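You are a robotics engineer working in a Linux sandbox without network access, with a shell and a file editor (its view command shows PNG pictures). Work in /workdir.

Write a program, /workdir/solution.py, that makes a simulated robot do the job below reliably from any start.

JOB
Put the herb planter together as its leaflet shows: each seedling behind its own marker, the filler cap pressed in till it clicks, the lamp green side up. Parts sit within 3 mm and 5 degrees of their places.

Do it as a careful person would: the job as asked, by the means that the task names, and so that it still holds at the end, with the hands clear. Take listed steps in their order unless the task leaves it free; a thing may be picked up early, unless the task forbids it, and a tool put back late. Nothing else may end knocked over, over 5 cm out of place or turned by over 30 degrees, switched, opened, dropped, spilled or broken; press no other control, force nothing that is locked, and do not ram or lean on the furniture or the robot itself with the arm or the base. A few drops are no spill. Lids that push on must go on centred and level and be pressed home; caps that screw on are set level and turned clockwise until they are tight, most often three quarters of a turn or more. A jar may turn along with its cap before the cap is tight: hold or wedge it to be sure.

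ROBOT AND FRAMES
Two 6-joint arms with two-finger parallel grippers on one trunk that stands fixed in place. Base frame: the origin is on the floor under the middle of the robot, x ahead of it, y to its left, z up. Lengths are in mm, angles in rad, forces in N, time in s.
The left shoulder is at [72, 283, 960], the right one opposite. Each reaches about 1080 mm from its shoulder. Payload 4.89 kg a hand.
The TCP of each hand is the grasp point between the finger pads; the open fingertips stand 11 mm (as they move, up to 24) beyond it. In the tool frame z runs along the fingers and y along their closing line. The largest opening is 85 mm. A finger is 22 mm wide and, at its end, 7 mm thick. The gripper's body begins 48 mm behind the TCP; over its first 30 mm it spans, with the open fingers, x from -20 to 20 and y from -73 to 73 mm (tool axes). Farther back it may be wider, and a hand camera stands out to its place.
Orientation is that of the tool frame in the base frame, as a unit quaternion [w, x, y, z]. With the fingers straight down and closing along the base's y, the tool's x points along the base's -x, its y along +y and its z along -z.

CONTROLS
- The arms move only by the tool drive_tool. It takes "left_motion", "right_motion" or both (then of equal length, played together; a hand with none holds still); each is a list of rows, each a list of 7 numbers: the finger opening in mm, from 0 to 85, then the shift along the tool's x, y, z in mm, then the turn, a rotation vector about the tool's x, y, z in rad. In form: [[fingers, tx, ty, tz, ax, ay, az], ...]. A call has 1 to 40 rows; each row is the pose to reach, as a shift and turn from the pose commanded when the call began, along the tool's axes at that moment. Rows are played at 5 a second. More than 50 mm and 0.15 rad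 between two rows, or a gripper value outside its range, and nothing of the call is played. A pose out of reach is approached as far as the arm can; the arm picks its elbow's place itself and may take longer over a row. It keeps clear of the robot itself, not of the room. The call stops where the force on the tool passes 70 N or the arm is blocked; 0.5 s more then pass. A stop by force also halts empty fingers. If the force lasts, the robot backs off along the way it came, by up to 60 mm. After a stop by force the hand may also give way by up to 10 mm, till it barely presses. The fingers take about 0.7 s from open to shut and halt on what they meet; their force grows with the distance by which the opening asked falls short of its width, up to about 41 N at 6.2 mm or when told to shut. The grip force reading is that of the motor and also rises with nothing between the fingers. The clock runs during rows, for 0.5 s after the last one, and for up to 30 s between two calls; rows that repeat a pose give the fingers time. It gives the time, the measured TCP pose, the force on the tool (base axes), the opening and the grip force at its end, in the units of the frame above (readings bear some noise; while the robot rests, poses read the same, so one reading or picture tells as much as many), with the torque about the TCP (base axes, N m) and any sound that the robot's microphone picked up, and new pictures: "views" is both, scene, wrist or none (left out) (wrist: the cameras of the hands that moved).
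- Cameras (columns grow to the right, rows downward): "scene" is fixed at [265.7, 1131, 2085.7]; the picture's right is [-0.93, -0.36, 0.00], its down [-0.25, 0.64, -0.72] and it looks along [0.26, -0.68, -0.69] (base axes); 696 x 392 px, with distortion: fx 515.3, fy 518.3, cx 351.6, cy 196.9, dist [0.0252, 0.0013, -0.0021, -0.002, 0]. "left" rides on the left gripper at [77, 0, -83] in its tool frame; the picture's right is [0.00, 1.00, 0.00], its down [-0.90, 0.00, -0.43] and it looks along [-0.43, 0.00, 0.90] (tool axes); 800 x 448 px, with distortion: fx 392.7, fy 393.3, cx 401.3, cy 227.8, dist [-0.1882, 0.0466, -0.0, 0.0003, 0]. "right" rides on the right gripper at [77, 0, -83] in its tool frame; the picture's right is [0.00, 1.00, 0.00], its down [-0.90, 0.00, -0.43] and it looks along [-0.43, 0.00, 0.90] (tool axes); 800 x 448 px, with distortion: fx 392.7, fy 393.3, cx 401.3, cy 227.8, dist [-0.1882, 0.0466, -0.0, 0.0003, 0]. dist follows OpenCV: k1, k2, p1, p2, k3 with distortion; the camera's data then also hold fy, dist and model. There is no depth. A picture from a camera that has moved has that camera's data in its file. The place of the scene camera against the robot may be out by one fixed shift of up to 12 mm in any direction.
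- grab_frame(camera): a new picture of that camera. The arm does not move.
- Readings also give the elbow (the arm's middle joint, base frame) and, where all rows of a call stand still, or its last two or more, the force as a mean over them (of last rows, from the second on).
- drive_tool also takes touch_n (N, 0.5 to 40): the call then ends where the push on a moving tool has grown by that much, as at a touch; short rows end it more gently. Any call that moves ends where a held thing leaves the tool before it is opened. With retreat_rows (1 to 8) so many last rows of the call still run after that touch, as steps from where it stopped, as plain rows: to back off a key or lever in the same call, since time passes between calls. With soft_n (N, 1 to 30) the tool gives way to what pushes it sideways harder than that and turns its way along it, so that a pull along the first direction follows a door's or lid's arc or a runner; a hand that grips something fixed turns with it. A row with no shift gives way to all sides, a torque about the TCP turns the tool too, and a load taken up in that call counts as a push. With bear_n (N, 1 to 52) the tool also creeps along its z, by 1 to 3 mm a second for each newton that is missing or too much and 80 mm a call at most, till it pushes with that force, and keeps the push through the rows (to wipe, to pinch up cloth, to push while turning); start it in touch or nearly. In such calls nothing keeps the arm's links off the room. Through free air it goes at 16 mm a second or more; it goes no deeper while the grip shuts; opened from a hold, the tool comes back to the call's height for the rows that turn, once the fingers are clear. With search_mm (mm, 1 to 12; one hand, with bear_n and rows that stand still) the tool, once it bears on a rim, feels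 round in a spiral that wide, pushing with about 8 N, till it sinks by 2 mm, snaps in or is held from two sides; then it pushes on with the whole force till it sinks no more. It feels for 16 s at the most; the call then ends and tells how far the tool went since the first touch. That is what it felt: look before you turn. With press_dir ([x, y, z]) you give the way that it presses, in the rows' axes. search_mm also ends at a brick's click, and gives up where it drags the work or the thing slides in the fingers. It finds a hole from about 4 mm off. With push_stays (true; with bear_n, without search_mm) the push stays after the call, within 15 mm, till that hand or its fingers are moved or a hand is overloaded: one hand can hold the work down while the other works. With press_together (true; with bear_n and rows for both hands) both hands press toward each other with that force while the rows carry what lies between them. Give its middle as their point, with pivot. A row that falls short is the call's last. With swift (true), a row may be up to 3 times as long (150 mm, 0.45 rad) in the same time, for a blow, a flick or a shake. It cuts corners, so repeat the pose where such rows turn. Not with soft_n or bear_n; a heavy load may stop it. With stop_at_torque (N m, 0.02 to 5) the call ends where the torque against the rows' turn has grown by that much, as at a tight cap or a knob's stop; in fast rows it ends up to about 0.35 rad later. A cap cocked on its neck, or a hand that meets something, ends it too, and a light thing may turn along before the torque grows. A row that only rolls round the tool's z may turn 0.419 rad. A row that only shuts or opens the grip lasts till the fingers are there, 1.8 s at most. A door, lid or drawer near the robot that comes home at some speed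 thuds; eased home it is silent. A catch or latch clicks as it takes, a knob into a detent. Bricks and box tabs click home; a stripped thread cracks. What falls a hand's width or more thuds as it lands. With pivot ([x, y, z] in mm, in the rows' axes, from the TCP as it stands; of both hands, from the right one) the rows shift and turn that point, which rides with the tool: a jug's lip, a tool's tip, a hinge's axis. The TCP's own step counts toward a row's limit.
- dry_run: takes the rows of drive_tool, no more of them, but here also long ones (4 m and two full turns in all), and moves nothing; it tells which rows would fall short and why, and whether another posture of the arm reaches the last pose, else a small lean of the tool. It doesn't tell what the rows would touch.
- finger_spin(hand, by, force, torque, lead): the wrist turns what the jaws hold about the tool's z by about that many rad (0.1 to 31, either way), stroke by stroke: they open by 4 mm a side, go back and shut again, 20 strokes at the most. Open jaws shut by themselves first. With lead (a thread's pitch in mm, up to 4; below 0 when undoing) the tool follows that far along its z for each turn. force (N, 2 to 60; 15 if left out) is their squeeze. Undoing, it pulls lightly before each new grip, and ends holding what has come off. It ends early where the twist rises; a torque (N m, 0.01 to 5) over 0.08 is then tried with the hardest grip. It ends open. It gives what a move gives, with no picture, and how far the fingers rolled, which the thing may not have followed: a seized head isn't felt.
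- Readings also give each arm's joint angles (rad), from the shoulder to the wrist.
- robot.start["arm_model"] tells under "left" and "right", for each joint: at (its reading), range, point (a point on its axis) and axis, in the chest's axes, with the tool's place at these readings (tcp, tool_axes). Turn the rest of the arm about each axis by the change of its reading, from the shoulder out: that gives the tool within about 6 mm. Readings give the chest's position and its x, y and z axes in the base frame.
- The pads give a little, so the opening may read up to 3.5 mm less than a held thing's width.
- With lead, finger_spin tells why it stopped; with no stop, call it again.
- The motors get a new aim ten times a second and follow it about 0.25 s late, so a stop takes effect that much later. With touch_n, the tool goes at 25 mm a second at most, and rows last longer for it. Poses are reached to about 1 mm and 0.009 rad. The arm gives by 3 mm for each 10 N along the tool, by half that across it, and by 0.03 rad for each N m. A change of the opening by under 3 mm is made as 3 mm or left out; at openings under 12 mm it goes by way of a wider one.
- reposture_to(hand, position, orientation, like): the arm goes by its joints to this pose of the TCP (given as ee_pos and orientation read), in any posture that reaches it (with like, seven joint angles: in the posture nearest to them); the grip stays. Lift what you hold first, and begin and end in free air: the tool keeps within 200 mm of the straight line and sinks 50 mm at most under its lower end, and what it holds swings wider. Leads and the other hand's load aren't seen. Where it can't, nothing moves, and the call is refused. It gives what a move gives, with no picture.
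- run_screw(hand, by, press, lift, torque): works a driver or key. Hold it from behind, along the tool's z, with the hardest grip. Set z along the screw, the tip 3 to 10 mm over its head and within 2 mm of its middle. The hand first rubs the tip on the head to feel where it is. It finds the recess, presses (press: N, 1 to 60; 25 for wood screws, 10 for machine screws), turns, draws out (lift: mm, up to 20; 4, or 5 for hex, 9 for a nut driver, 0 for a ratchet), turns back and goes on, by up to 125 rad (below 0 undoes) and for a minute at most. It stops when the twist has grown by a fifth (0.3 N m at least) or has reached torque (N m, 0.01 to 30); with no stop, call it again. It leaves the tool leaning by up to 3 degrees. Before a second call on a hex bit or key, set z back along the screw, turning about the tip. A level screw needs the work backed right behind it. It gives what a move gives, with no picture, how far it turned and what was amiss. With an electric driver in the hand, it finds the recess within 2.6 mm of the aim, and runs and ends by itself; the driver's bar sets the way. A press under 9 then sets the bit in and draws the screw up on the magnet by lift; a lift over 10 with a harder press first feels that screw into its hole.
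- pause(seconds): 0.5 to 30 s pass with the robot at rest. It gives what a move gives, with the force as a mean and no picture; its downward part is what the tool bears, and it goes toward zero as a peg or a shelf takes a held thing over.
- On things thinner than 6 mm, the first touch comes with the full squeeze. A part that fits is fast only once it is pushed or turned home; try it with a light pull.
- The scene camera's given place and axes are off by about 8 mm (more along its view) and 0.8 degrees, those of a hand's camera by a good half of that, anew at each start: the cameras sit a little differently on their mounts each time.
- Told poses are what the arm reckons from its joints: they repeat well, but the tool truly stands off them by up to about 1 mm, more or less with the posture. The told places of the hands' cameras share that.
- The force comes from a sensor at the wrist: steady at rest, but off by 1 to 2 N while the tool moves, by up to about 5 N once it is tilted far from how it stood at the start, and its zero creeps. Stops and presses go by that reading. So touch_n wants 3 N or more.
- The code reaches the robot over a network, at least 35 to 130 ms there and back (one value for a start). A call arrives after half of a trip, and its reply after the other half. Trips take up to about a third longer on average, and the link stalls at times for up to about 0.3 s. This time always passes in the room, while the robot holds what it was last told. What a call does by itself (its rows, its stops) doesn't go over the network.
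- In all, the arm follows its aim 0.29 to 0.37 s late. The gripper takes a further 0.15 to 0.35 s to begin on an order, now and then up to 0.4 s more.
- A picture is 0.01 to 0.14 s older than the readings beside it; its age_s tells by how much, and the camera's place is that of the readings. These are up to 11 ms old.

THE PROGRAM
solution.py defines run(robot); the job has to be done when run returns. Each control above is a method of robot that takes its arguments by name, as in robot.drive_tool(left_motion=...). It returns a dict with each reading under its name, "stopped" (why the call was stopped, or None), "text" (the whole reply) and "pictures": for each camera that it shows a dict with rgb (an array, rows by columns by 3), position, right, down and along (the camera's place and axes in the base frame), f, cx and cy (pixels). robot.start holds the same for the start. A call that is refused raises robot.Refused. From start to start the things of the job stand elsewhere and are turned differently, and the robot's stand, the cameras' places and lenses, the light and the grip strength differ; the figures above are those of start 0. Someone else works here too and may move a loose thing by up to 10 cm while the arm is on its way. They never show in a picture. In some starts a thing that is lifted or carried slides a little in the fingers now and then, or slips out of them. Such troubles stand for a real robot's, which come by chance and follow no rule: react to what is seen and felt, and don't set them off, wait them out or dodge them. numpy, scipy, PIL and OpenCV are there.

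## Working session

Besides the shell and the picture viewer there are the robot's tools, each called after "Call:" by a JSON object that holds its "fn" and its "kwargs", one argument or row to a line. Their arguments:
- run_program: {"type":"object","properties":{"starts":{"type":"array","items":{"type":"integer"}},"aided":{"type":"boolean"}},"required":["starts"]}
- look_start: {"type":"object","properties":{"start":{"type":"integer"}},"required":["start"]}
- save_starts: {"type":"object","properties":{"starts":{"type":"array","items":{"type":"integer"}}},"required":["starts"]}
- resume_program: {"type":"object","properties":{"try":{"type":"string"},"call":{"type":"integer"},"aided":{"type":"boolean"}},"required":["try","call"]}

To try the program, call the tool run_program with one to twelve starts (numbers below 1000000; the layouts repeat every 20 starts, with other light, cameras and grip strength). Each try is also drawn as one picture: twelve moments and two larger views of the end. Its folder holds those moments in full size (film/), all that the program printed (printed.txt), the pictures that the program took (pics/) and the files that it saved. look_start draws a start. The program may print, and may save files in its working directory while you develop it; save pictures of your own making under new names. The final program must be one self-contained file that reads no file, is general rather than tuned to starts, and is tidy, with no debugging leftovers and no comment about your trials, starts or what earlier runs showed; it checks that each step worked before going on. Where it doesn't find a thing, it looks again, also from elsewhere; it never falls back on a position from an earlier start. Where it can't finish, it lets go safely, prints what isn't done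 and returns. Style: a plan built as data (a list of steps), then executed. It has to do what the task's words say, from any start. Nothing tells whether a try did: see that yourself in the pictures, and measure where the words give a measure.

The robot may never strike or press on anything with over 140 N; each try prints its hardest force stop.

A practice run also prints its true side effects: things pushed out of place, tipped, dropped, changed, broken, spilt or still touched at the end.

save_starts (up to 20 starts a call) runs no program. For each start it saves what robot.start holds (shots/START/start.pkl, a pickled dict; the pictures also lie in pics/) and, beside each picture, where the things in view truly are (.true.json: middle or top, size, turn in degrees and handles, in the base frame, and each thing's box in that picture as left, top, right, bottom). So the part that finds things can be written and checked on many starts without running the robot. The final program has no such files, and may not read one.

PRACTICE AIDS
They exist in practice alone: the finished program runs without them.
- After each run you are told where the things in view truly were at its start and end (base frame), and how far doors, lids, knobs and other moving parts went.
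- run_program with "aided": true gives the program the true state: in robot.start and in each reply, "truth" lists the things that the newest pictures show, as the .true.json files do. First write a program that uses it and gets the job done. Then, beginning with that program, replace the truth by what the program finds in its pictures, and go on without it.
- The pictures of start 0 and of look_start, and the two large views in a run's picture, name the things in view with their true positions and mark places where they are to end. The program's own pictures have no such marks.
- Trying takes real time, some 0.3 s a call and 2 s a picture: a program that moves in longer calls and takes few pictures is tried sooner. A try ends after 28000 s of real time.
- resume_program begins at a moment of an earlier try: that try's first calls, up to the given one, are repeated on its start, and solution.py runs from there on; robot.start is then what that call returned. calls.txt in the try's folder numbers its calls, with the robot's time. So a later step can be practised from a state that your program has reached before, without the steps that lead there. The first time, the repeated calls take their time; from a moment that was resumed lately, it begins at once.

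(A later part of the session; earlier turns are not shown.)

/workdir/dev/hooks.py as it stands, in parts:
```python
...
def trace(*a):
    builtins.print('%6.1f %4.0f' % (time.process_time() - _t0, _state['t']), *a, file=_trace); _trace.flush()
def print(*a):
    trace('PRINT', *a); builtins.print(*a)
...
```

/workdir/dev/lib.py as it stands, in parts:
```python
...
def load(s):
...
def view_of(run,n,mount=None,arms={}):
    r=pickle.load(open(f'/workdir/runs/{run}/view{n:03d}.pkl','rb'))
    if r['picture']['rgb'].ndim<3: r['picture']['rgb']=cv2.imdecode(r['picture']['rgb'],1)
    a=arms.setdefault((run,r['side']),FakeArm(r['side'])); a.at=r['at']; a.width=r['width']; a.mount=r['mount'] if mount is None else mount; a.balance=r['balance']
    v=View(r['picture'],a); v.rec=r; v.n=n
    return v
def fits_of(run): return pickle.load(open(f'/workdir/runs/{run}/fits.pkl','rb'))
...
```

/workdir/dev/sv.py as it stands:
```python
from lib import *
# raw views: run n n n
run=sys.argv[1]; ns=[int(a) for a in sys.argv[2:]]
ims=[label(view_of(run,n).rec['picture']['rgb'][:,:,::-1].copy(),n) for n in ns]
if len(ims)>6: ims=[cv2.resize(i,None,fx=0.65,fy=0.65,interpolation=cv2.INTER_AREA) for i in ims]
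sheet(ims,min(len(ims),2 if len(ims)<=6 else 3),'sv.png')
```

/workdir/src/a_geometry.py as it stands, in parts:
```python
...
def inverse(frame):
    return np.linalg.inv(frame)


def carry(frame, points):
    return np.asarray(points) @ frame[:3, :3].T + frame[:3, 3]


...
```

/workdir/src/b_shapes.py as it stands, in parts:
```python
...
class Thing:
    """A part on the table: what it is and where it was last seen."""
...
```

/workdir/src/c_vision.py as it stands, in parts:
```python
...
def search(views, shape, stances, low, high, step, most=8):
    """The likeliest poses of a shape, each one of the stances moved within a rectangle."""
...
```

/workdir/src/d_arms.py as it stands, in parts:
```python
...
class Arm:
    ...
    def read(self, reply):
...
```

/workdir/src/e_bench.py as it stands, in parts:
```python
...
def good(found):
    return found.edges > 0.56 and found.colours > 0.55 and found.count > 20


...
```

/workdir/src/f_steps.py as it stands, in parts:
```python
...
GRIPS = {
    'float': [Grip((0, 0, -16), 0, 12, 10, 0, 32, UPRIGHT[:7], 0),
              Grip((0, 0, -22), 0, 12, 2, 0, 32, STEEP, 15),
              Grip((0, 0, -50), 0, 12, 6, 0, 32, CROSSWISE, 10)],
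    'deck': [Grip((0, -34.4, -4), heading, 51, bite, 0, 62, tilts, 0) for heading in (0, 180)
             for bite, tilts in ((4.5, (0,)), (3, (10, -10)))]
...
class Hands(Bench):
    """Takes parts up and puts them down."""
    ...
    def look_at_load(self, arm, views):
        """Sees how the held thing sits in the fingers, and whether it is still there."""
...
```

```bash
cd /workdir/runs; awk '/STATE.*sage seedling/{f=1} /STATE.*left post/{exit} f{print}' 021_start100/trace.txt | grep -v -E "SLID|view |call .*touch_n': 5} [^{]*$" | cut -c1-200 | cut -c8- | head -120
```

```text
 920 STATE 189 sage seedling
 920 FETCH sage seedling [675.68 204.23 824.75] left cost 3.2 ((0, 0, -6), 0, 32, 6) tilt 0 slack 265 roll 7
 928   fit#416 sage seedling [92] [673.8  203.68 824.67] d [-1.88 -0.55 -0.07] [ 0.02 -0.39 -0.  ] e0.79 c0.97 n50 
 934   call 193 left {} [674.1, 203.7, 836.8] F [-0.3, 0.1, 0.6] w 47.0 47.2 0.1 
 934   fit#417 sage seedling [92, 93] [673.98 203.58 825.03] d [ 0.19 -0.1   0.35] [ 0.13 -0.39  0.  ] e0.88 c0.94 n112 
 937   call 194 left {} [674.2, 203.7, 837.1] F [-0.2, 0.1, 1.5] w 30.0 31.1 3.0 
 938   fit#418 sage seedling [94] [673.79 204.6  891.11] d [0.33 0.75 0.19] [ 0.07 -0.37 -0.  ] e0.63 c0.81 n40 HAND
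 943   fit#434 sage seedling [95] [801.73  70.84 927.16] d [0.53 0.61 0.03] [ 0.14 -0.04 -0.  ] e0.63 c0.81 n39 HAND
 943   fit#450 deck [95] [788.92  -1.14 834.41] d [-0.25  0.04  0.05] [ 0.06 -0.01  0.06] e0.98 c0.93 n133 
 958 LOWERED sage seedling left -0.4 early 0.0 side [ 0.24 -0.57] tool [-0.01 -0.   -1.  ] roll 1
 960   call 205 left {} [800.6, 69.6, 872.8] F [0.7, 0.3, 0.4] w 47.0 46.9 0.0 
 962   fit#451 sage seedling [96] [798.99  69.27 861.79] d [-1.84 -1.56  0.26] [ 0.09 -0.02 -0.  ] e0.78 c0.41 n36 
 962 STATE 206 dill seedling
 962 FETCH dill seedling [749.01 204.28 824.97] left cost 4.0 ((0, 0, -6), 0, 32, 6) tilt 0 slack 194 roll 7
 967   fit#452 dill seedling [97] [749.11 203.65 825.01] d [ 0.1  -0.63  0.04] [-0.04 -0.34 -0.  ] e0.74 c0.97 n50 
 974   call 210 left {} [748.9, 203.8, 837.2] F [0.4, 0.3, 0.4] w 47.0 46.9 0.2 
 974   fit#453 dill seedling [97, 98] [749.07 203.6  824.77] d [-0.04 -0.05 -0.24] [ 0.05 -0.63 -0.  ] e0.91 c0.94 n112 
 976   call 211 left {} [748.9, 203.8, 837.5] F [0.6, 0.5, 1.1] w 30.0 30.8 3.1 
 978   fit#454 dill seedling [99] [749.24 204.17 890.9 ] d [0.49 0.5  0.33] [ 0.06 -0.82 -0.  ] e0.55 c0.81 n39 HAND
 985   fit#470 dill seedling [100] [802.09  -1.2  927.31] d [0.31 0.06 0.06] [-0.49  0.27 -0.  ] e0.82 c0.97 n37 HAND
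 985   fit#471 deck [100] [789.63  -0.95 834.83] d [0.71 0.18 0.42] [ 0.01  0.   -0.  ] e0.96 c0.91 n80 
 996   call 220 left {'touch_n': 5} [801.8, -0.7, 911.4] F [0.3, 1.5, 2.5] w 30.0 30.4 2.7 {'stopped': 'stopped in row 4 (left hand): the held thing left the tool; the commanded pose is now the
 996 LOWERED dill seedling left 36.6 early 0.0 side [0.65 0.48] tool [-0.08 -0.12 -0.99] roll 78
 998 PRINT dill seedling: the dill seedling did not go in
 998   fit#472 dill seedling [101] [801.75  -0.73 927.62] d [ 0.24 -0.28 -0.03] [ 0.21 -0.13 -0.  ] e0.48 c0.19 n34 HAND
 998 STATE 222 dill seedling
1002   fit#488 dill seedling [102] [801.82  -1.15 927.87] d [ 0.06 -0.12 -0.07] [ 0.14  0.16 -0.  ] e0.78 c0.70 n40 HAND
1002   fit#489 deck [102] [789.71  -0.94 835.07] d [0.09 0.02 0.24] [-0.08  0.04 -0.08] e0.96 c0.98 n85 
1015   call 230 left {'touch_n': 5} [801.2, 2.6, 894.5] F [0.0, -0.5, -0.9] w 30.0 30.8 2.4 {'stopped': 'TOUCH'}
1015 LOWERED dill seedling left 14.0 early 0.0 side [-0.15  1.32] tool [-0.1  -0.39 -0.91] roll 89
1017 PRINT dill seedling: the dill seedling did not go in
1017   fit#490 dill seedling [103] [802.24  -1.08 928.29] d [ 0.62 -0.42 -0.16] [-0.53 -0.05 -0.  ] e0.33 c0.70 n36 HAND
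1017 STATE 232 dill seedling
1020   fit#506 dill seedling [104] [802.03  -1.02 928.13] d [ 0.48 -0.41 -0.01] [-0.67 -0.    0.  ] e0.50 c0.70 n37 HAND
1020   fit#522 deck [104] [789.62  -1.13 835.07] d [-0.09 -0.2   0.01] [-0.03  0.04 -0.02] e0.94 c0.91 n85 
1036 LOWERED dill seedling left -0.5 early 0.0 side [ 0.5  -0.54] tool [-0.1  -0.39 -0.91] roll 89
1038   call 242 left {} [801.9, 0.5, 880.4] F [0.4, 0.0, -0.2] w 47.0 47.2 0.1 
1040   fit#523 dill seedling [105] [802.89  -0.9  861.8 ] d [ 1.2   0.24 -0.25] [-0.06  0.18  0.  ] e0.36 c0.70 n30 
1040 STATE 243 mint seedling
1040 FETCH mint seedling [823.99 204.12 824.69] left cost 8.2 ((0, 0, -6), 0, 32, 6) tilt 10 slack 167 roll 6
1049   fit#524 mint seedling [106] [823.86 203.66 824.6 ] d [-0.13 -0.46 -0.1 ] [-0.09 -0.7  -0.  ] e0.85 c0.98 n62 
1056   call 247 left {} [820.4, 203.6, 836.3] F [0.3, 0.3, 0.7] w 47.0 47.2 0.1 
1056   fit#525 mint seedling [106, 107] [823.69 203.53 824.79] d [-0.17 -0.13  0.19] [ 0.05 -0.8  -0.  ] e0.86 c0.99 n124 
1058   call 248 left {} [820.4, 203.6, 836.6] F [0.0, -0.1, 1.5] w 30.0 31.1 2.1 
1060   fit#526 mint seedling [108] [824.06 203.76 890.44] d [-0.11  0.06 -0.24] [-0.    0.51 -0.  ] e0.39 c0.75 n43 HAND
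1068   fit#542 mint seedling [109] [801.46 -72.81 928.11] d [0.51 0.2  0.3 ] [-0.05 -0.07  0.  ] e0.70 c0.70 n38 HAND
1068   fit#558 deck [109] [789.49  -1.12 835.12] d [-0.13  0.02  0.05] [-0.02  0.02  0.1 ] e0.93 c0.98 n61 
1081   call 257 left {'touch_n': 5} [802.0, -72.6, 917.6] F [0.4, 0.1, 0.1] w 30.0 30.8 2.0 {'stopped': 'TOUCH'}
1081 LOWERED mint seedling left 35.1 early 0.0 side [0.32 0.32] tool [ 0.   -0.09 -1.  ] roll 114
1082 PRINT mint seedling: the mint seedling did not go in
1082   fit#559 mint seedling [110] [801.65 -72.44 928.41] d [0.09 0.27 0.59] [ 0.11  0.05 -0.  ] e0.48 c0.34 n37 HAND
1082 STATE 259 mint seedling
1085   fit#575 mint seedling [111] [801.29 -72.89 928.78] d [ 0.1  -0.05  0.2 ] [-0.07 -0.04  0.  ] e0.74 c0.74 n35 HAND
1085   fit#591 deck [111] [789.37  -1.09 835.2 ] d [-0.12  0.02  0.08] [-0.02  0.02  0.04] e0.95 c0.97 n53 
1100 LOWERED mint seedling left 0.3 early 0.0 side [-0.53 -0.03] tool [-0.01 -0.32 -0.95] roll 111
1102   call 269 left {} [800.8, -70.0, 883.4] F [0.4, -0.4, 0.4] w 47.0 46.9 0.0 
1104   fit#592 mint seedling [112] [802.39 -72.61 862.04] d [ 0.77  0.43 -0.19] [ 0.12  0.44 -0.  ] e0.63 c0.70 n41 
1104 STATE 270 sage marker
1104 FETCH sage marker [673.91 359.39 809.86] left cost 3.5 ((0, 0, -7), 90, 38, 6) tilt 0 slack 305 roll -7
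1111   fit#593 sage marker [113] [674.49 358.53 809.26] d [ 0.58 -0.86 -0.6 ] [-0.05 -0.63  0.27] e0.65 c0.98 n66 
1118   call 274 left {} [675.1, 358.5, 819.1] F [0.3, 0.1, 0.4] w 49.0 49.7 0.0 
1118   fit#594 sage marker [113, 114] [674.89 358.69 809.07] d [ 0.4   0.16 -0.19] [-0.06 -0.5  -0.38] e0.84 c0.99 n132 
1120   call 275 left {} [675.1, 358.5, 819.2] F [0.3, 0.2, 0.8] w 0.0 38.1 40.7 
1122   fit#595 sage marker [115] [675.04 357.38 846.33] d [ 0.56 -0.94 -0.63] [ 0.33  0.07 -0.21] e0.83 c0.82 n72 HAND
1127   fit#596 sage marker [116] [749.28  70.8  898.89] d [ 0.59 -0.9  -0.69] [ 0.31  0.11 -0.23] e0.78 c0.98 n73 HAND
1127   fit#597 deck [116] [788.9   -1.3  834.59] d [-0.47 -0.21 -0.62] [ 0.1  -0.01 -0.08] e0.88 c0.79 n130 
1137   call 283 left {'touch_n': 5} [749.3, 71.5, 894.0] F [0.5, 0.1, 1.3] w 0.0 38.1 41.5 {'stopped': 'TOUCH'}
1143   call 284 left {'bear_n': 10, 'search_mm': 3} [751.1, 72.6, 870.1] F [0.8, -0.1, 1.6] w 0.0 38.1 41.0 {'stopped': 'stopped in row 6 (left hand): it sank and bears again, or is held from t
1143 LOWERED sage marker left -1.4 early 0.0 side [2.35 1.02] tool [-0.01 -0.   -1.  ] roll 17
1145   call 285 left {} [751.0, 72.6, 870.1] F [0.9, -0.1, 0.6] w 49.0 48.6 0.2 
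1146   fit#598 sage marker [117] [749.45  71.86 860.53] d [ 0.53  1.22 -0.25] [ 0.04 -0.67 -0.38] e0.77 c0.98 n64 
1146 STATE 286 dill marker
1146 FETCH dill marker [748.92 359.33 809.64] left cost 1.3 ((0, 0, -7), 90, 38, 6) tilt 0 slack 231 roll -6
1150   fit#599 dill marker [118] [749.3  358.23 809.38] d [ 0.38 -1.1  -0.25] [-0.02 -0.64  0.23] e0.87 c0.98 n66 
1157   call 290 left {} [749.3, 358.3, 819.6] F [0.5, -0.3, 0.9] w 49.0 48.6 0.1 
1157   fit#600 dill marker [118, 119] [749.18 358.33 809.81] d [-0.12  0.1   0.43] [-0.11 -0.43 -0.21] e0.86 c0.91 n132 
1159   call 291 left {} [749.3, 358.3, 819.7] F [0.0, -0.2, 1.1] w 0.0 38.1 41.6 
1161   fit#601 dill marker [120] [749.39 357.   848.24] d [ 0.18 -0.98 -0.07] [ 0.28 -0.11 -0.28] e0.73 c0.67 n72 HAND
1167   fit#617 dill marker [121] [748.62  -1.64 896.65] d [-0.36 -1.25 -2.07] [ 0.1  -0.18 -0.08] e0.84 c0.90 n72 HAND
1167   fit#618 deck [121] [789.04  -0.35 834.81] d [0.15 0.96 0.23] [ 0.12 -0.06 -0.2 ] e0.90 c0.86 n131 
1169   fit#619 dill marker [122] [748.87  -0.71 899.21] d [-0.44 -1.22 -2.02] [ 0.08 -0.38 -0.08] e0.81 c0.90 n72 HAND
1169   fit#620 deck [122] [788.91  -0.64 834.73] d [-0.13 -0.29 -0.09] [0.05 0.03 0.03] e0.87 c0.86 n131 
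1178   call 300 left {'touch_n': 5} [750.0, 1.2, 896.9] F [0.3, -0.1, 1.9] w 0.0 38.1 41.5 {'stopped': 'TOUCH'}
1184   call 301 left {'bear_n': 10, 'search_mm': 3} [750.9, 1.0, 873.3] F [0.1, 0.4, 1.7] w 0.0 38.1 41.5 {'stopped': 'stopped in row 6 (left hand): it sank and bears again, or is held from two
1184 LOWERED dill marker left 0.7 early 0.0 side [1.03 0.46] tool [-0.02  0.01 -1.  ] roll 22
1186   call 302 left {} [750.9, 1.0, 873.3] F [0.6, 0.0, 0.5] w 49.0 48.6 0.1 
1188   fit#621 dill marker [123] [749.22   0.19 860.78] d [ 0.25  0.85 -0.05] [-0.19 -0.85 -0.22] e0.86 c0.98 n64 
1188 STATE 303 mint marker
1188 FETCH mint marker [824.23 359.78 809.42] left cost 1.8 ((0, 0, -7), 90, 38, 6) tilt 0 slack 155 roll -6
1193   fit#622 mint marker [124] [824.58 358.33 808.99] d [ 0.35 -1.45 -0.43] [-0.1  -0.46  0.85] e0.86 c0.98 n66 
1200   call 307 left {} [824.6, 358.6, 818.9] F [0.6, -0.1, 0.9] w 49.0 48.6 0.0 
1200   fit#623 mint marker [124, 125] [824.83 358.39 809.13] d [0.25 0.06 0.14] [ 0.12 -0.34 -0.11] e0.88 c0.83 n132 
1202   call 308 left {} [824.6, 358.6, 819.0] F [0.5, -0.2, 1.2] w 0.0 38.1 41.4 
1204   fit#624 mint marker [126] [824.96 357.41 846.32] d [ 0.24 -0.95 -1.01] [ 0.27 -0.91 -0.12] e0.84 c0.67 n72 HAND
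1211   fit#625 mint marker [127] [749.25 -71.81 899.12] d [ 0.35 -0.66 -0.5 ] [ 0.09  0.08 -0.21] e0.79 c0.82 n65 HAND
1211   fit#626 deck [127] [789.18  -0.24 834.8 ] d [0.27 0.39 0.07] [ 0.03 -0.11 -0.17] e0.88 c0.91 n116 
1213   fit#627 mint marker [128] [749.09 -72.7  899.05] d [ 0.39 -0.72 -0.57] [ 0.16  0.04 -0.2 ] e0.79 c0.82 n68 HAND
1213   fit#628 deck [128] [789.01  -0.19 834.95] d [-0.17  0.05  0.15] [0.04 0.01 0.03] e0.89 c0.91 n114 
1222   call 317 left {'touch_n': 5} [747.8, -71.1, 894.0] F [0.7, 0.2, 1.9] w 0.0 38.1 41.2 {'stopped': 'TOUCH'}
1229   call 318 left {'bear_n': 10, 'search_mm': 3} [750.3, -70.6, 869.8] F [0.6, 0.2, 1.7] w 0.0 38.1 41.7 {'stopped': 'stopped in row 6 (left hand): it sank and bears again, or is held from t
1229 LOWERED mint marker left -1.2 early 0.0 side [2.05 0.84] tool [-0.    0.01 -1.  ] roll 26
1231   call 319 left {} [750.3, -70.6, 869.8] F [0.8, 0.1, 0.9] w 49.0 48.6 0.0 
1233   fit#629 mint marker [129] [749.11 -71.7  860.07] d [ 0.41  0.44 -0.55] [-0.02 -0.64  0.06] e0.79 c0.90 n64 
1233 STATE 320 filler cap into its hole
1233 FETCH cap [ 904.68 -417.4   775.81] right cost 4.7 ((0, 0, -4), 0, 36, 4) tilt 0 slack 80 roll -66
1247   fit#630 cap [130] [ 905.18 -418.61  776.5 ] d [ 0.5  -1.21  0.69] [-0.13 -0.06 -0.  ] e0.54 c0.97 n45 
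1254   call 325 right {} [904.4, -417.1, 790.5] F [0.5, -0.3, 0.4] w 48.0 47.9 0.1 
1254   fit#631 cap [130, 131] [ 905.11 -418.29  776.14] d [ 0.43 -0.89  0.34] [-0.27 -0.22 -0.  ] e0.78 c0.99 n91 
1258   call 327 right {} [905.2, -418.4, 790.8] F [0.5, -0.5, 0.5] w 33.0 35.7 19.0 
1260   fit#632 cap [132] [ 905.36 -418.18  802.05] d [ 0.33 -0.21  0.01] [-0.08 -0.06  0.  ] e0.88 c0.97 n40 HAND
1269   fit#633 cap [133] [ 756.1  -121.52  874.1 ] d [-0.21 -0.04  0.65] [-0.02 -0.06  0.  ] e0.87 c0.97 n41 HAND
1269   fit#634 deck [133] [790.07   1.01 834.72] d [ 1.06  1.2  -0.24] [ 0.02 -0.01 -0.04] e0.80 c0.78 n37 
1271   fit#635 cap [134] [ 758.54 -120.18  873.74] d [-0.19 -0.01  0.6 ] [-0.02 -0.06 -0.  ] e0.89 c0.97 n41 HAND
1271   fit#636 deck [134] [790.19   0.89 834.64] d [ 0.12 -0.11 -0.08] [ 0.02 -0.03 -0.06] e0.83 c0.78 n41 
1283   call 337 right {'touch_n': 5} [759.3, -119.6, 862.1] F [0.4, -1.2, 1.7] w 33.0 35.7 19.1 {'stopped': 'TOUCH'}
1283 LOWERED cap left 0.2 early 0.0 side [0.49 0.18] tool [-0.    0.01 -1.  ] roll 47
1285   call 338 right {} [759.3, -119.5, 862.2] F [0.3, -0.7, 0.5] w 48.0 48.3 0.1 
1287   fit#637 cap [135] [ 758.79 -120.09  848.07] d [ 0.35 -0.1   0.13] [-0.34 -0.27 -0.  ] e0.84 c0.97 n44 
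1287 STATE 339 filler cap pressed till it clicks
1292   fit#638 deck [136] [790.58  -0.56 833.93] d [ 0.39 -1.45 -0.71] [-0.07 -0.    0.08] e0.87 c0.77 n111 
```

```bash
cd /workdir/dev; python sv.py 021_start100 95 96 100 101 109 110; awk '/STATE 206/{f=1} /STATE 222/{exit} f{print}' ../runs/021_start100/trace.txt | grep -v SLID | tail -12 | cut -c1-200;  awk '/STATE 98 /{f=1} /left the left hand/{if(f)exit} f{print}' ../runs/021_start111/trace.txt | grep -v SLID | cut -c1-200
```

```text
 406.6  978 view 99 left [748.6 203.6 903. ] call 212
 406.6  978   fit#454 dill seedling [99] [749.24 204.17 890.9 ] d [0.49 0.5  0.33] [ 0.06 -0.82 -0.  ] e0.55 c0.81 n39 HAND
 407.2  985 view 100 left [801.6  -1.3 940.3] call 213
 407.2  985   fit#470 dill seedling [100] [802.09  -1.2  927.31] d [0.31 0.06 0.06] [-0.49  0.27 -0.  ] e0.82 c0.97 n37 HAND
 407.2  985   fit#471 deck [100] [789.63  -0.95 834.83] d [0.71 0.18 0.42] [ 0.01  0.   -0.  ] e0.96 c0.91 n80 
 407.2  988   call 215 left {'touch_n': 5} [801.0, -1.4, 931.6] F [0.0, 0.3, -0.3] w 30.0 30.8 3.1 
 407.3  995   call 219 left {'touch_n': 5} [801.5, -0.9, 922.3] F [0.4, 0.2, 0.7] w 30.0 30.8 2.4 
 407.3  996   call 220 left {'touch_n': 5} [801.8, -0.7, 911.4] F [0.3, 1.5, 2.5] w 30.0 30.4 2.7 {'stopped': 'stopped in row 4 (left hand): the held thing left the tool; the commanded pose is now the
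 407.3  996 LOWERED dill seedling left 36.6 early 0.0 side [0.65 0.48] tool [-0.08 -0.12 -0.99] roll 78
 407.3  998 PRINT dill seedling: the dill seedling did not go in
 407.3  998 view 101 left [801.3  -0.6 940.7] call 222
 407.4  998   fit#472 dill seedling [101] [801.75  -0.73 927.62] d [ 0.24 -0.28 -0.03] [ 0.21 -0.13 -0.  ] e0.48 c0.19 n34 HAND
  94.2  363 STATE 98 sage seedling
  95.0  363 FETCH sage seedling [675.15 205.41 826.  ] left cost 3.2 ((0, 0, -6), 0, 32, 6) tilt 0 slack 265 roll 7
  95.1  371 view 43 left [675.2 205.7 908. ] call 99
  95.2  371   fit#225 sage seedling [43] [675.55 205.6  825.97] d [ 0.4   0.19 -0.02] [-0.06 -0.23 -0.  ] e0.77 c0.86 n50 
  95.2  376   call 101 left {'touch_n': 5} [675.8, 205.3, 837.8] F [0.2, -0.9, 0.5] w 47.0 47.7 0.1 
  95.2  378   call 102 left {} [675.8, 205.2, 838.0] F [0.3, -0.9, 0.5] w 47.0 47.7 0.0 
  95.2  378 view 44 left [675.8 205.2 838. ] call 102
  95.3  378   fit#226 sage seedling [43, 44] [675.59 205.47 825.74] d [ 0.04 -0.13 -0.23] [ 0.02 -0.52 -0.  ] e0.82 c0.89 n111 
  95.3  380   call 103 left {} [675.7, 205.3, 838.3] F [0.5, -0.7, 2.3] w 30.0 30.3 2.7 
  95.3  382 view 45 left [675.5 205.2 903.5] call 104
  95.4  382   fit#227 sage seedling [45] [675.63 204.66 891.62] d [ 0.25 -0.51  0.38] [-0.23 -0.78 -0.  ] e0.37 c0.64 n40 HAND
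  95.7  388 view 46 left [804.   72.4 948. ] call 105
  95.8  388   fit#243 sage seedling [46] [802.46  73.14 928.47] d [0.15 0.1  0.25] [-0.05  0.17  0.  ] e0.60 c0.74 n31 HAND
  96.0  388   fit#259 deck [46] [790.35   1.06 835.87] d [0.32 0.02 0.28] [ 0.06  0.07 -0.  ] e0.98 c0.93 n132 
  96.0  393   call 107 left {'touch_n': 5} [804.0, 72.3, 939.1] F [-0.1, -0.8, 0.3] w 30.0 30.3 2.7 
  96.1  400   call 111 left {'touch_n': 5} [804.3, 72.3, 930.1] F [0.2, -1.0, 0.5] w 30.0 30.3 2.1 
  96.1  402   call 112 left {'touch_n': 5} [803.8, 73.1, 911.5] F [1.4, -1.1, 3.2] w 30.0 30.3 2.8 {'stopped': 'stopped in row 6 (left hand): the held thing left the tool; the commanded pose is now th
  96.1  402 LOWERED sage seedling left 29.0 early 0.0 side [-0.15  0.83] tool [-0.2   0.   -0.98] roll 14
  96.1  403 PRINT sage seedling: the sage seedling did not go in
  96.1  403 view 47 left [803.5  72.8 948.6] call 114
  96.1  403   fit#260 sage seedling [47] [801.46  73.73 928.57] d [-0.36  0.29 -0.26] [0.1  0.53 0.  ] e0.60 c0.08 n32 HAND
```

View /workdir/v/sv.png

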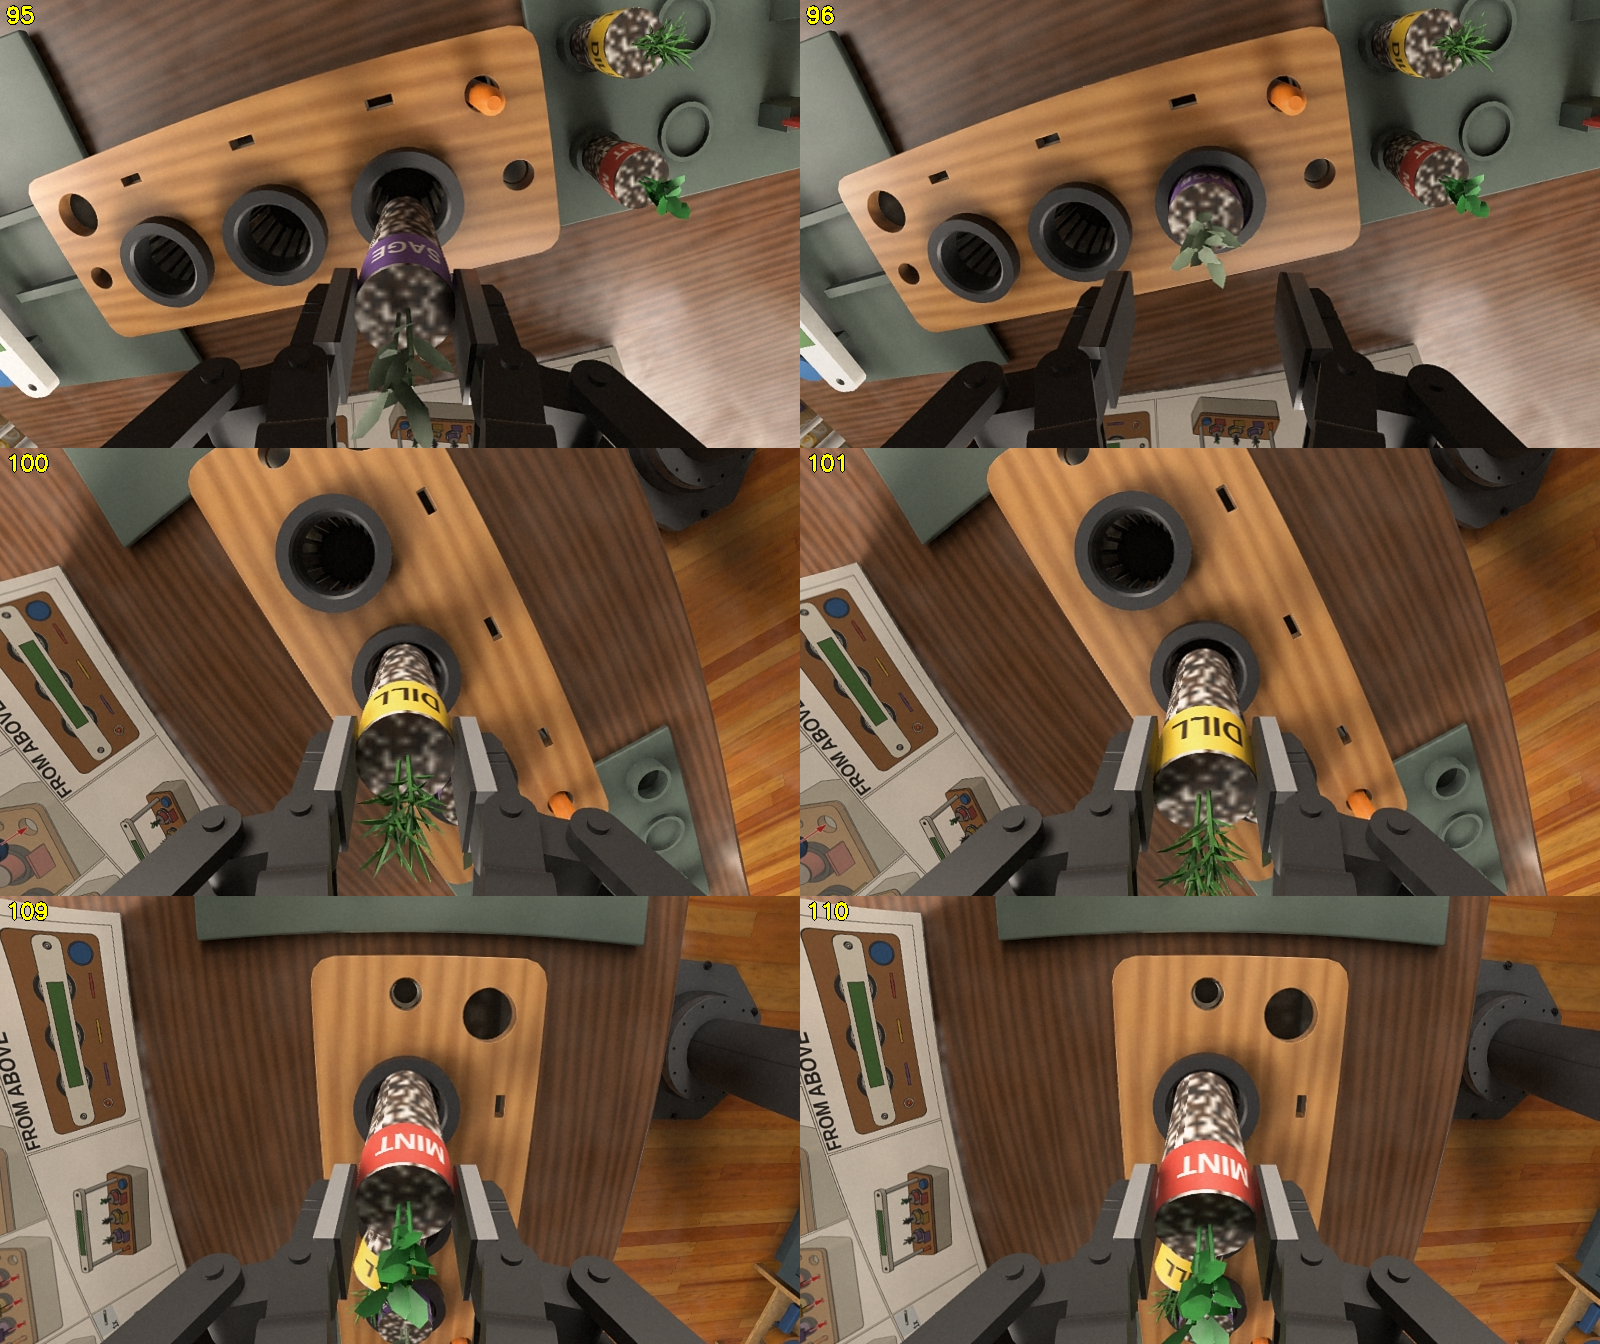

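```bash
cd /workdir/dev; cat > t13.py <<'E'
from lib import *
import lib
real=lib.fit
def replay(run,f,ns,force):
    V=[view_of(run,n,f['mount']) for n in ns]; arm=V[0].arm
    arm.gripped=inverse(view_of(run,f['views'][0],f['mount']).tool)@f['guess']
    arm.load=Thing(f['kind'],f['guess']); arm.grip=GRIPS[arm.load.family][0]; arm.width=V[-1].opening; arm.span=arm.width+0.1*force
    log=[]
    def spy(*a,**k):
        r=real(*a,**k); log.append(r); return r
    lib.fit=spy; g=arm.gripped
    try: Hands.look_at_load(None,arm,V)
    except Trouble as t: return 'LOST'
    best=max([r.edges*good(r) for r in log[1:]] or [0])
    foot=-Z*arm.load.shape.height
    return 'e%.2f c%.2f best%.2f %s foot%s'%(log[0].edges,log[0].colours,best,'SLIDE' if arm.gripped is not g else '     ',np.round(carry(arm.hold,foot)-carry(g,foot),1))
for run in sys.argv[2:]:
    run='021_start'+run; F=fits_of(run); lines=open(f'/workdir/runs/{run}/trace.txt').read().split('FETCH')[1:]
    import re
    for l in lines:
        ks=[int(k) for k in re.findall(r'fit#(\d+) .*HAND',l.split('LOWERED')[0].split('PRINT')[0])]
        if not ks or not re.search(sys.argv[1],F[ks[0]]['kind']): continue
        f=F[ks[0]]; force=12 if f['kind']=='cup' else 2 if 'seed' in f['kind'] else 19
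        ns=[F[k]['views'][0] for k in ks[:2]]
        print(run[-3:],f['kind'][:10].ljust(10),ns,'|',replay(run,f,ns[:1],force),'|',replay(run,f,ns[1:],force) if ns[1:] else '','|',replay(run,f,ns,force))
E
time python t13.py 'seedl|cup|post|mark' 100 102 104 119 111 | cut -c1-200
```

```text
100 cup        [28, 29] | e0.71 c0.98 best0.74       foot[-0.1 -1.2  0.1] | e0.78 c0.81 best0.82       foot[-0.  -0.8  0.1] | e0.77 c0.87 best0.77       foot[-0.2 -1.2  0.1]
100 cup        [34, 35] | e0.74 c0.98 best0.78       foot[ 0.1 -1.  -0.4] | e0.77 c0.75 best0.78       foot[-0.2 -0.9 -0.3] | e0.76 c0.87 best0.78       foot[ 0.2 -1.  -0.5]
100 cup        [79] | e0.83 c0.74 best0.84       foot[ 0.4 -0.5 -0.1] |  | e0.83 c0.74 best0.84       foot[ 0.4 -0.5 -0.1]
100 cup        [86, 87] | e0.78 c0.76 best0.77       foot[ 0.5 -0.9  0.7] | e0.66 c0.98 best0.71       foot[ 1.  -0.2  0.3] | e0.78 c0.93 best0.78       foot[ 1.8 -0.4 -0.6]
100 sage seedl [94, 95] | e0.72 c0.90 best0.83       foot[-0.7 -0.7  0.2] | e0.87 c0.75 best0.00       foot[-0.6 -0.6  0. ] | e0.82 c0.87 best0.86       foot[-0.8 -0.6  0.1]
100 dill seedl [99, 100] | e0.83 c0.90 best0.91       foot[-1.1 -0.9  0.1] | e0.84 c0.98 best0.89       foot[-0.4 -1.  -0. ] | e0.86 c0.99 best0.00       foot[-0.7 -1.   0.3]
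100 mint seedl [108, 109] | e0.69 c0.90 best0.81       foot[ 0.2 -0.3  0.1] | e0.77 c0.98 best0.84       foot[ 0.6 -0.6  1.6] | e0.82 c0.95 best0.83       foot[ 0.6 -0.6 -0.3]
100 sage marke [115, 116] | e0.83 c0.82 best0.87       foot[-0.5 -0.7  0.6] | e0.78 c0.98 best0.87       foot[-0.5 -0.6  0.7] | e0.85 c0.91 best0.89       foot[-0.6 -0.6  1.1]
100 dill marke [120, 121] | e0.73 c0.67 best0.85       foot[-0.3 -0.7  0.1] | e0.84 c0.90 best0.89       foot[ 0.2 -1.1  2.1] | e0.65 c0.71 best0.70       foot[-0.5 -1.   0.3]
100 mint marke [126, 127] | e0.84 c0.67 best0.77       foot[-1.  -0.7  1. ] | e0.79 c0.82 best0.87       foot[-0.3 -0.6  0.5] | e0.79 c0.75 best0.83       foot[-0.5 -0.6  1.1]
100 post       [140, 141] | e0.80 c0.70 best0.87       foot[ 0.  -0.2 -0.2] | e0.68 c0.70 best0.85 SLIDE foot[-4.4  0.1  3.3] | e0.75 c0.70 best0.88 SLIDE foot[-4.3  0.   1.1]
100 post       [159, 160] | e0.89 c0.70 best0.00       foot[-0.5  0.4 -0.2] | e0.83 c0.70 best0.88       foot[ 5.2 -0.3 -0.6] | e0.79 c0.70 best0.82       foot[ 4.3  0.2 -0.2]
102 cup        [27, 28] | e0.76 c0.98 best0.79       foot[ 0.1 -0.2  0.1] | e0.73 c0.86 best0.75       foot[-0.4 -0.3  0.2] | e0.74 c0.93 best0.76       foot[-0.  -0.2  0.1]
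102 cup        [33, 34] | e0.79 c0.84 best0.80       foot[ 0.1 -0.3 -0.1] | e0.67 c0.79 best0.70       foot[ 0.3 -0.4 -0.4] | e0.75 c0.82 best0.76       foot[ 0.2 -0.4 -0.3]
102 cup        [58, 59] | e0.76 c0.92 best0.79       foot[ 0.7 -0.3 -0.5] | e0.72 c0.81 best0.77       foot[ 0.3 -0.2 -0.2] | e0.75 c0.87 best0.79       foot[ 0.5 -0.2 -0.5]
102 sage seedl [64, 65] | e0.83 c0.98 best0.82       foot[-0.8 -0.2  0.3] | e0.56 c0.75 best0.84 SLIDE foot[-8.4 -0.3  1.2] | e0.69 c0.87 best0.79       foot[-0.7 -0.2  0.6]
102 dill seedl [75, 76] | e0.90 c0.98 best0.00       foot[-0.8 -0.6  0.3] | e0.76 c0.98 best0.76       foot[ 0.3 -0.6  0.1] | e0.85 c0.99 best0.86       foot[-0.  -0.6  0.5]
102 mint seedl [88, 89] | e0.86 c0.98 best0.00       foot[-1.1 -0.2  0.4] | e0.78 c0.98 best0.86       foot[-0.4 -0.3  0.4] | e0.84 c0.99 best0.87       foot[-0.9 -0.3  0.5]
104 cup        [27, 28] | e0.73 c0.98 best0.75       foot[0.3 0.3 0.1] | e0.80 c0.63 best0.82       foot[ 0.3  0.1 -0. ] | e0.78 c0.78 best0.78       foot[ 0.3  0.2 -0. ]
104 cup        [32, 33] | e0.74 c0.98 best0.75       foot[ 0.1 -0.4  0. ] | e0.70 c0.75 best0.79       foot[-0.  -0.4  0.1] | e0.75 c0.87 best0.77       foot[ 0.1 -0.4  0. ]
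104 cup        [47, 48] | e0.85 c0.95 best0.00       foot[-0.8 -0.5  1.2] | e0.71 c0.95 best0.83       foot[-0.3 -0.7  0.7] | e0.84 c0.97 best0.84       foot[-0.9 -0.5  1.4]
104 sage seedl [52, 53] | e0.79 c0.97 best0.80       foot[-0.1 -0.4 -0.2] | e0.85 c0.97 best0.00       foot[-0.2 -0.5  0.1] | e0.82 c0.99 best0.88       foot[-0.1 -0.4 -0.1]
104 dill seedl [60, 61] | e0.85 c0.97 best0.00       foot[-0.4 -0.5  0.3] | e0.87 c0.97 best0.00       foot[-0.2 -0.5  0. ] | e0.89 c0.99 best0.00       foot[-0.2 -0.5  0.1]
119 cup        [37, 38] | e0.71 c0.98 best0.72       foot[-0.1  0.   0.4] | e0.71 c0.86 best0.71       foot[-0.9  0.2  0.8] | e0.72 c0.93 best0.72       foot[-0.4  0.1  0.6]
119 cup        [44, 45] | e0.69 c0.98 best0.70       foot[-0.1  0.1  0.5] | e0.65 c0.86 best0.68       foot[ 0.1 -0.1  0.4] | e0.69 c0.93 best0.69       foot[-0.1  0.   0.6]
119 cup        [49, 50] | e0.73 c0.98 best0.74       foot[-0.2  0.3  0.4] | e0.72 c0.81 best0.70       foot[-0.4 -0.   0.4] | e0.74 c0.90 best0.74       foot[-0.3  0.2  0.5]
119 sage seedl [54, 55] | e0.73 c0.90 best0.87 SLIDE foot[-3.4 -0.2  1.5] | e0.73 c0.98 best0.83       foot[-0.8  0.   0.4] | e0.81 c0.95 best0.85       foot[-1.6 -0.3  0.7]
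119 sage seedl [68, 69] | e0.74 c0.90 best0.85       foot[-0.4 -0.1  0.9] | e0.68 c0.82 best0.88 SLIDE foot[-2.3  0.2  3.4] | e0.73 c0.87 best0.85       foot[-0.6 -0.1  1.1]
119 sage seedl [78, 79] | e0.69 c0.91 best0.84 SLIDE foot[ 1.7  0.8 -0.1] | e0.73 c0.62 best0.88 SLIDE foot[0.7 0.7 1.3] | e0.82 c0.77 best0.87       foot[0.8 0.7 1.2]
111 cup        [27, 28] | e0.67 c0.98 best0.69       foot[ 0.2 -0.   0.1] | e0.64 c0.81 best0.72       foot[-0.1  0.   0.4] | e0.67 c0.90 best0.71       foot[ 0.  -0.1  0.2]
111 cup        [32] | e0.71 c0.98 best0.70       foot[0.1 0.2 0.1] |  | e0.71 c0.98 best0.70       foot[0.1 0.2 0.1]
111 cup        [40, 41] | e0.73 c0.98 best0.75       foot[0.2 0.  0.2] | e0.65 c0.93 best0.65       foot[0.2 0.  0.1] | e0.76 c0.93 best0.75       foot[0.1 0.1 0.2]
111 sage seedl [45, 46] | e0.83 c0.98 best0.80       foot[-0.2  0.1  0.2] | e0.82 c0.98 best0.84       foot[ 0.6  0.3 -0.4] | e0.85 c0.99 best0.85       foot[ 0.1  0.2 -0.1]
111 sage seedl [72] | e0.39 c0.85 best0.64 SLIDE foot[ 0.1 -0.1  5.3] |  | e0.39 c0.85 best0.64 SLIDE foot[ 0.1 -0.1  5.3]
111 sage seedl [79, 80] | e0.66 c0.98 best0.86 SLIDE foot[-2.3 -0.1  4. ] | e0.69 c0.76 best0.83 SLIDE foot[0.7 0.  0.4] | e0.78 c0.88 best0.85       foot[-0.   0.1  0.9]
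111 sage seedl [93] | e0.77 c0.82 best0.78       foot[-0.3  0.4  0.1] |  | e0.77 c0.82 best0.78       foot[-0.3  0.4  0.1]
111 sage seedl [104, 105] | e0.60 c0.67 best0.74 SLIDE foot[-8.3 -0.3  5.4] | e0.54 c0.44 best0.71 SLIDE foot[-8.1  0.8 -5.7] | e0.63 c0.59 best0.78 SLIDE foot[-6.5 -0.4  2.5]
real	0m57.285s
user	0m58.102s
sys	0m1.134s
```

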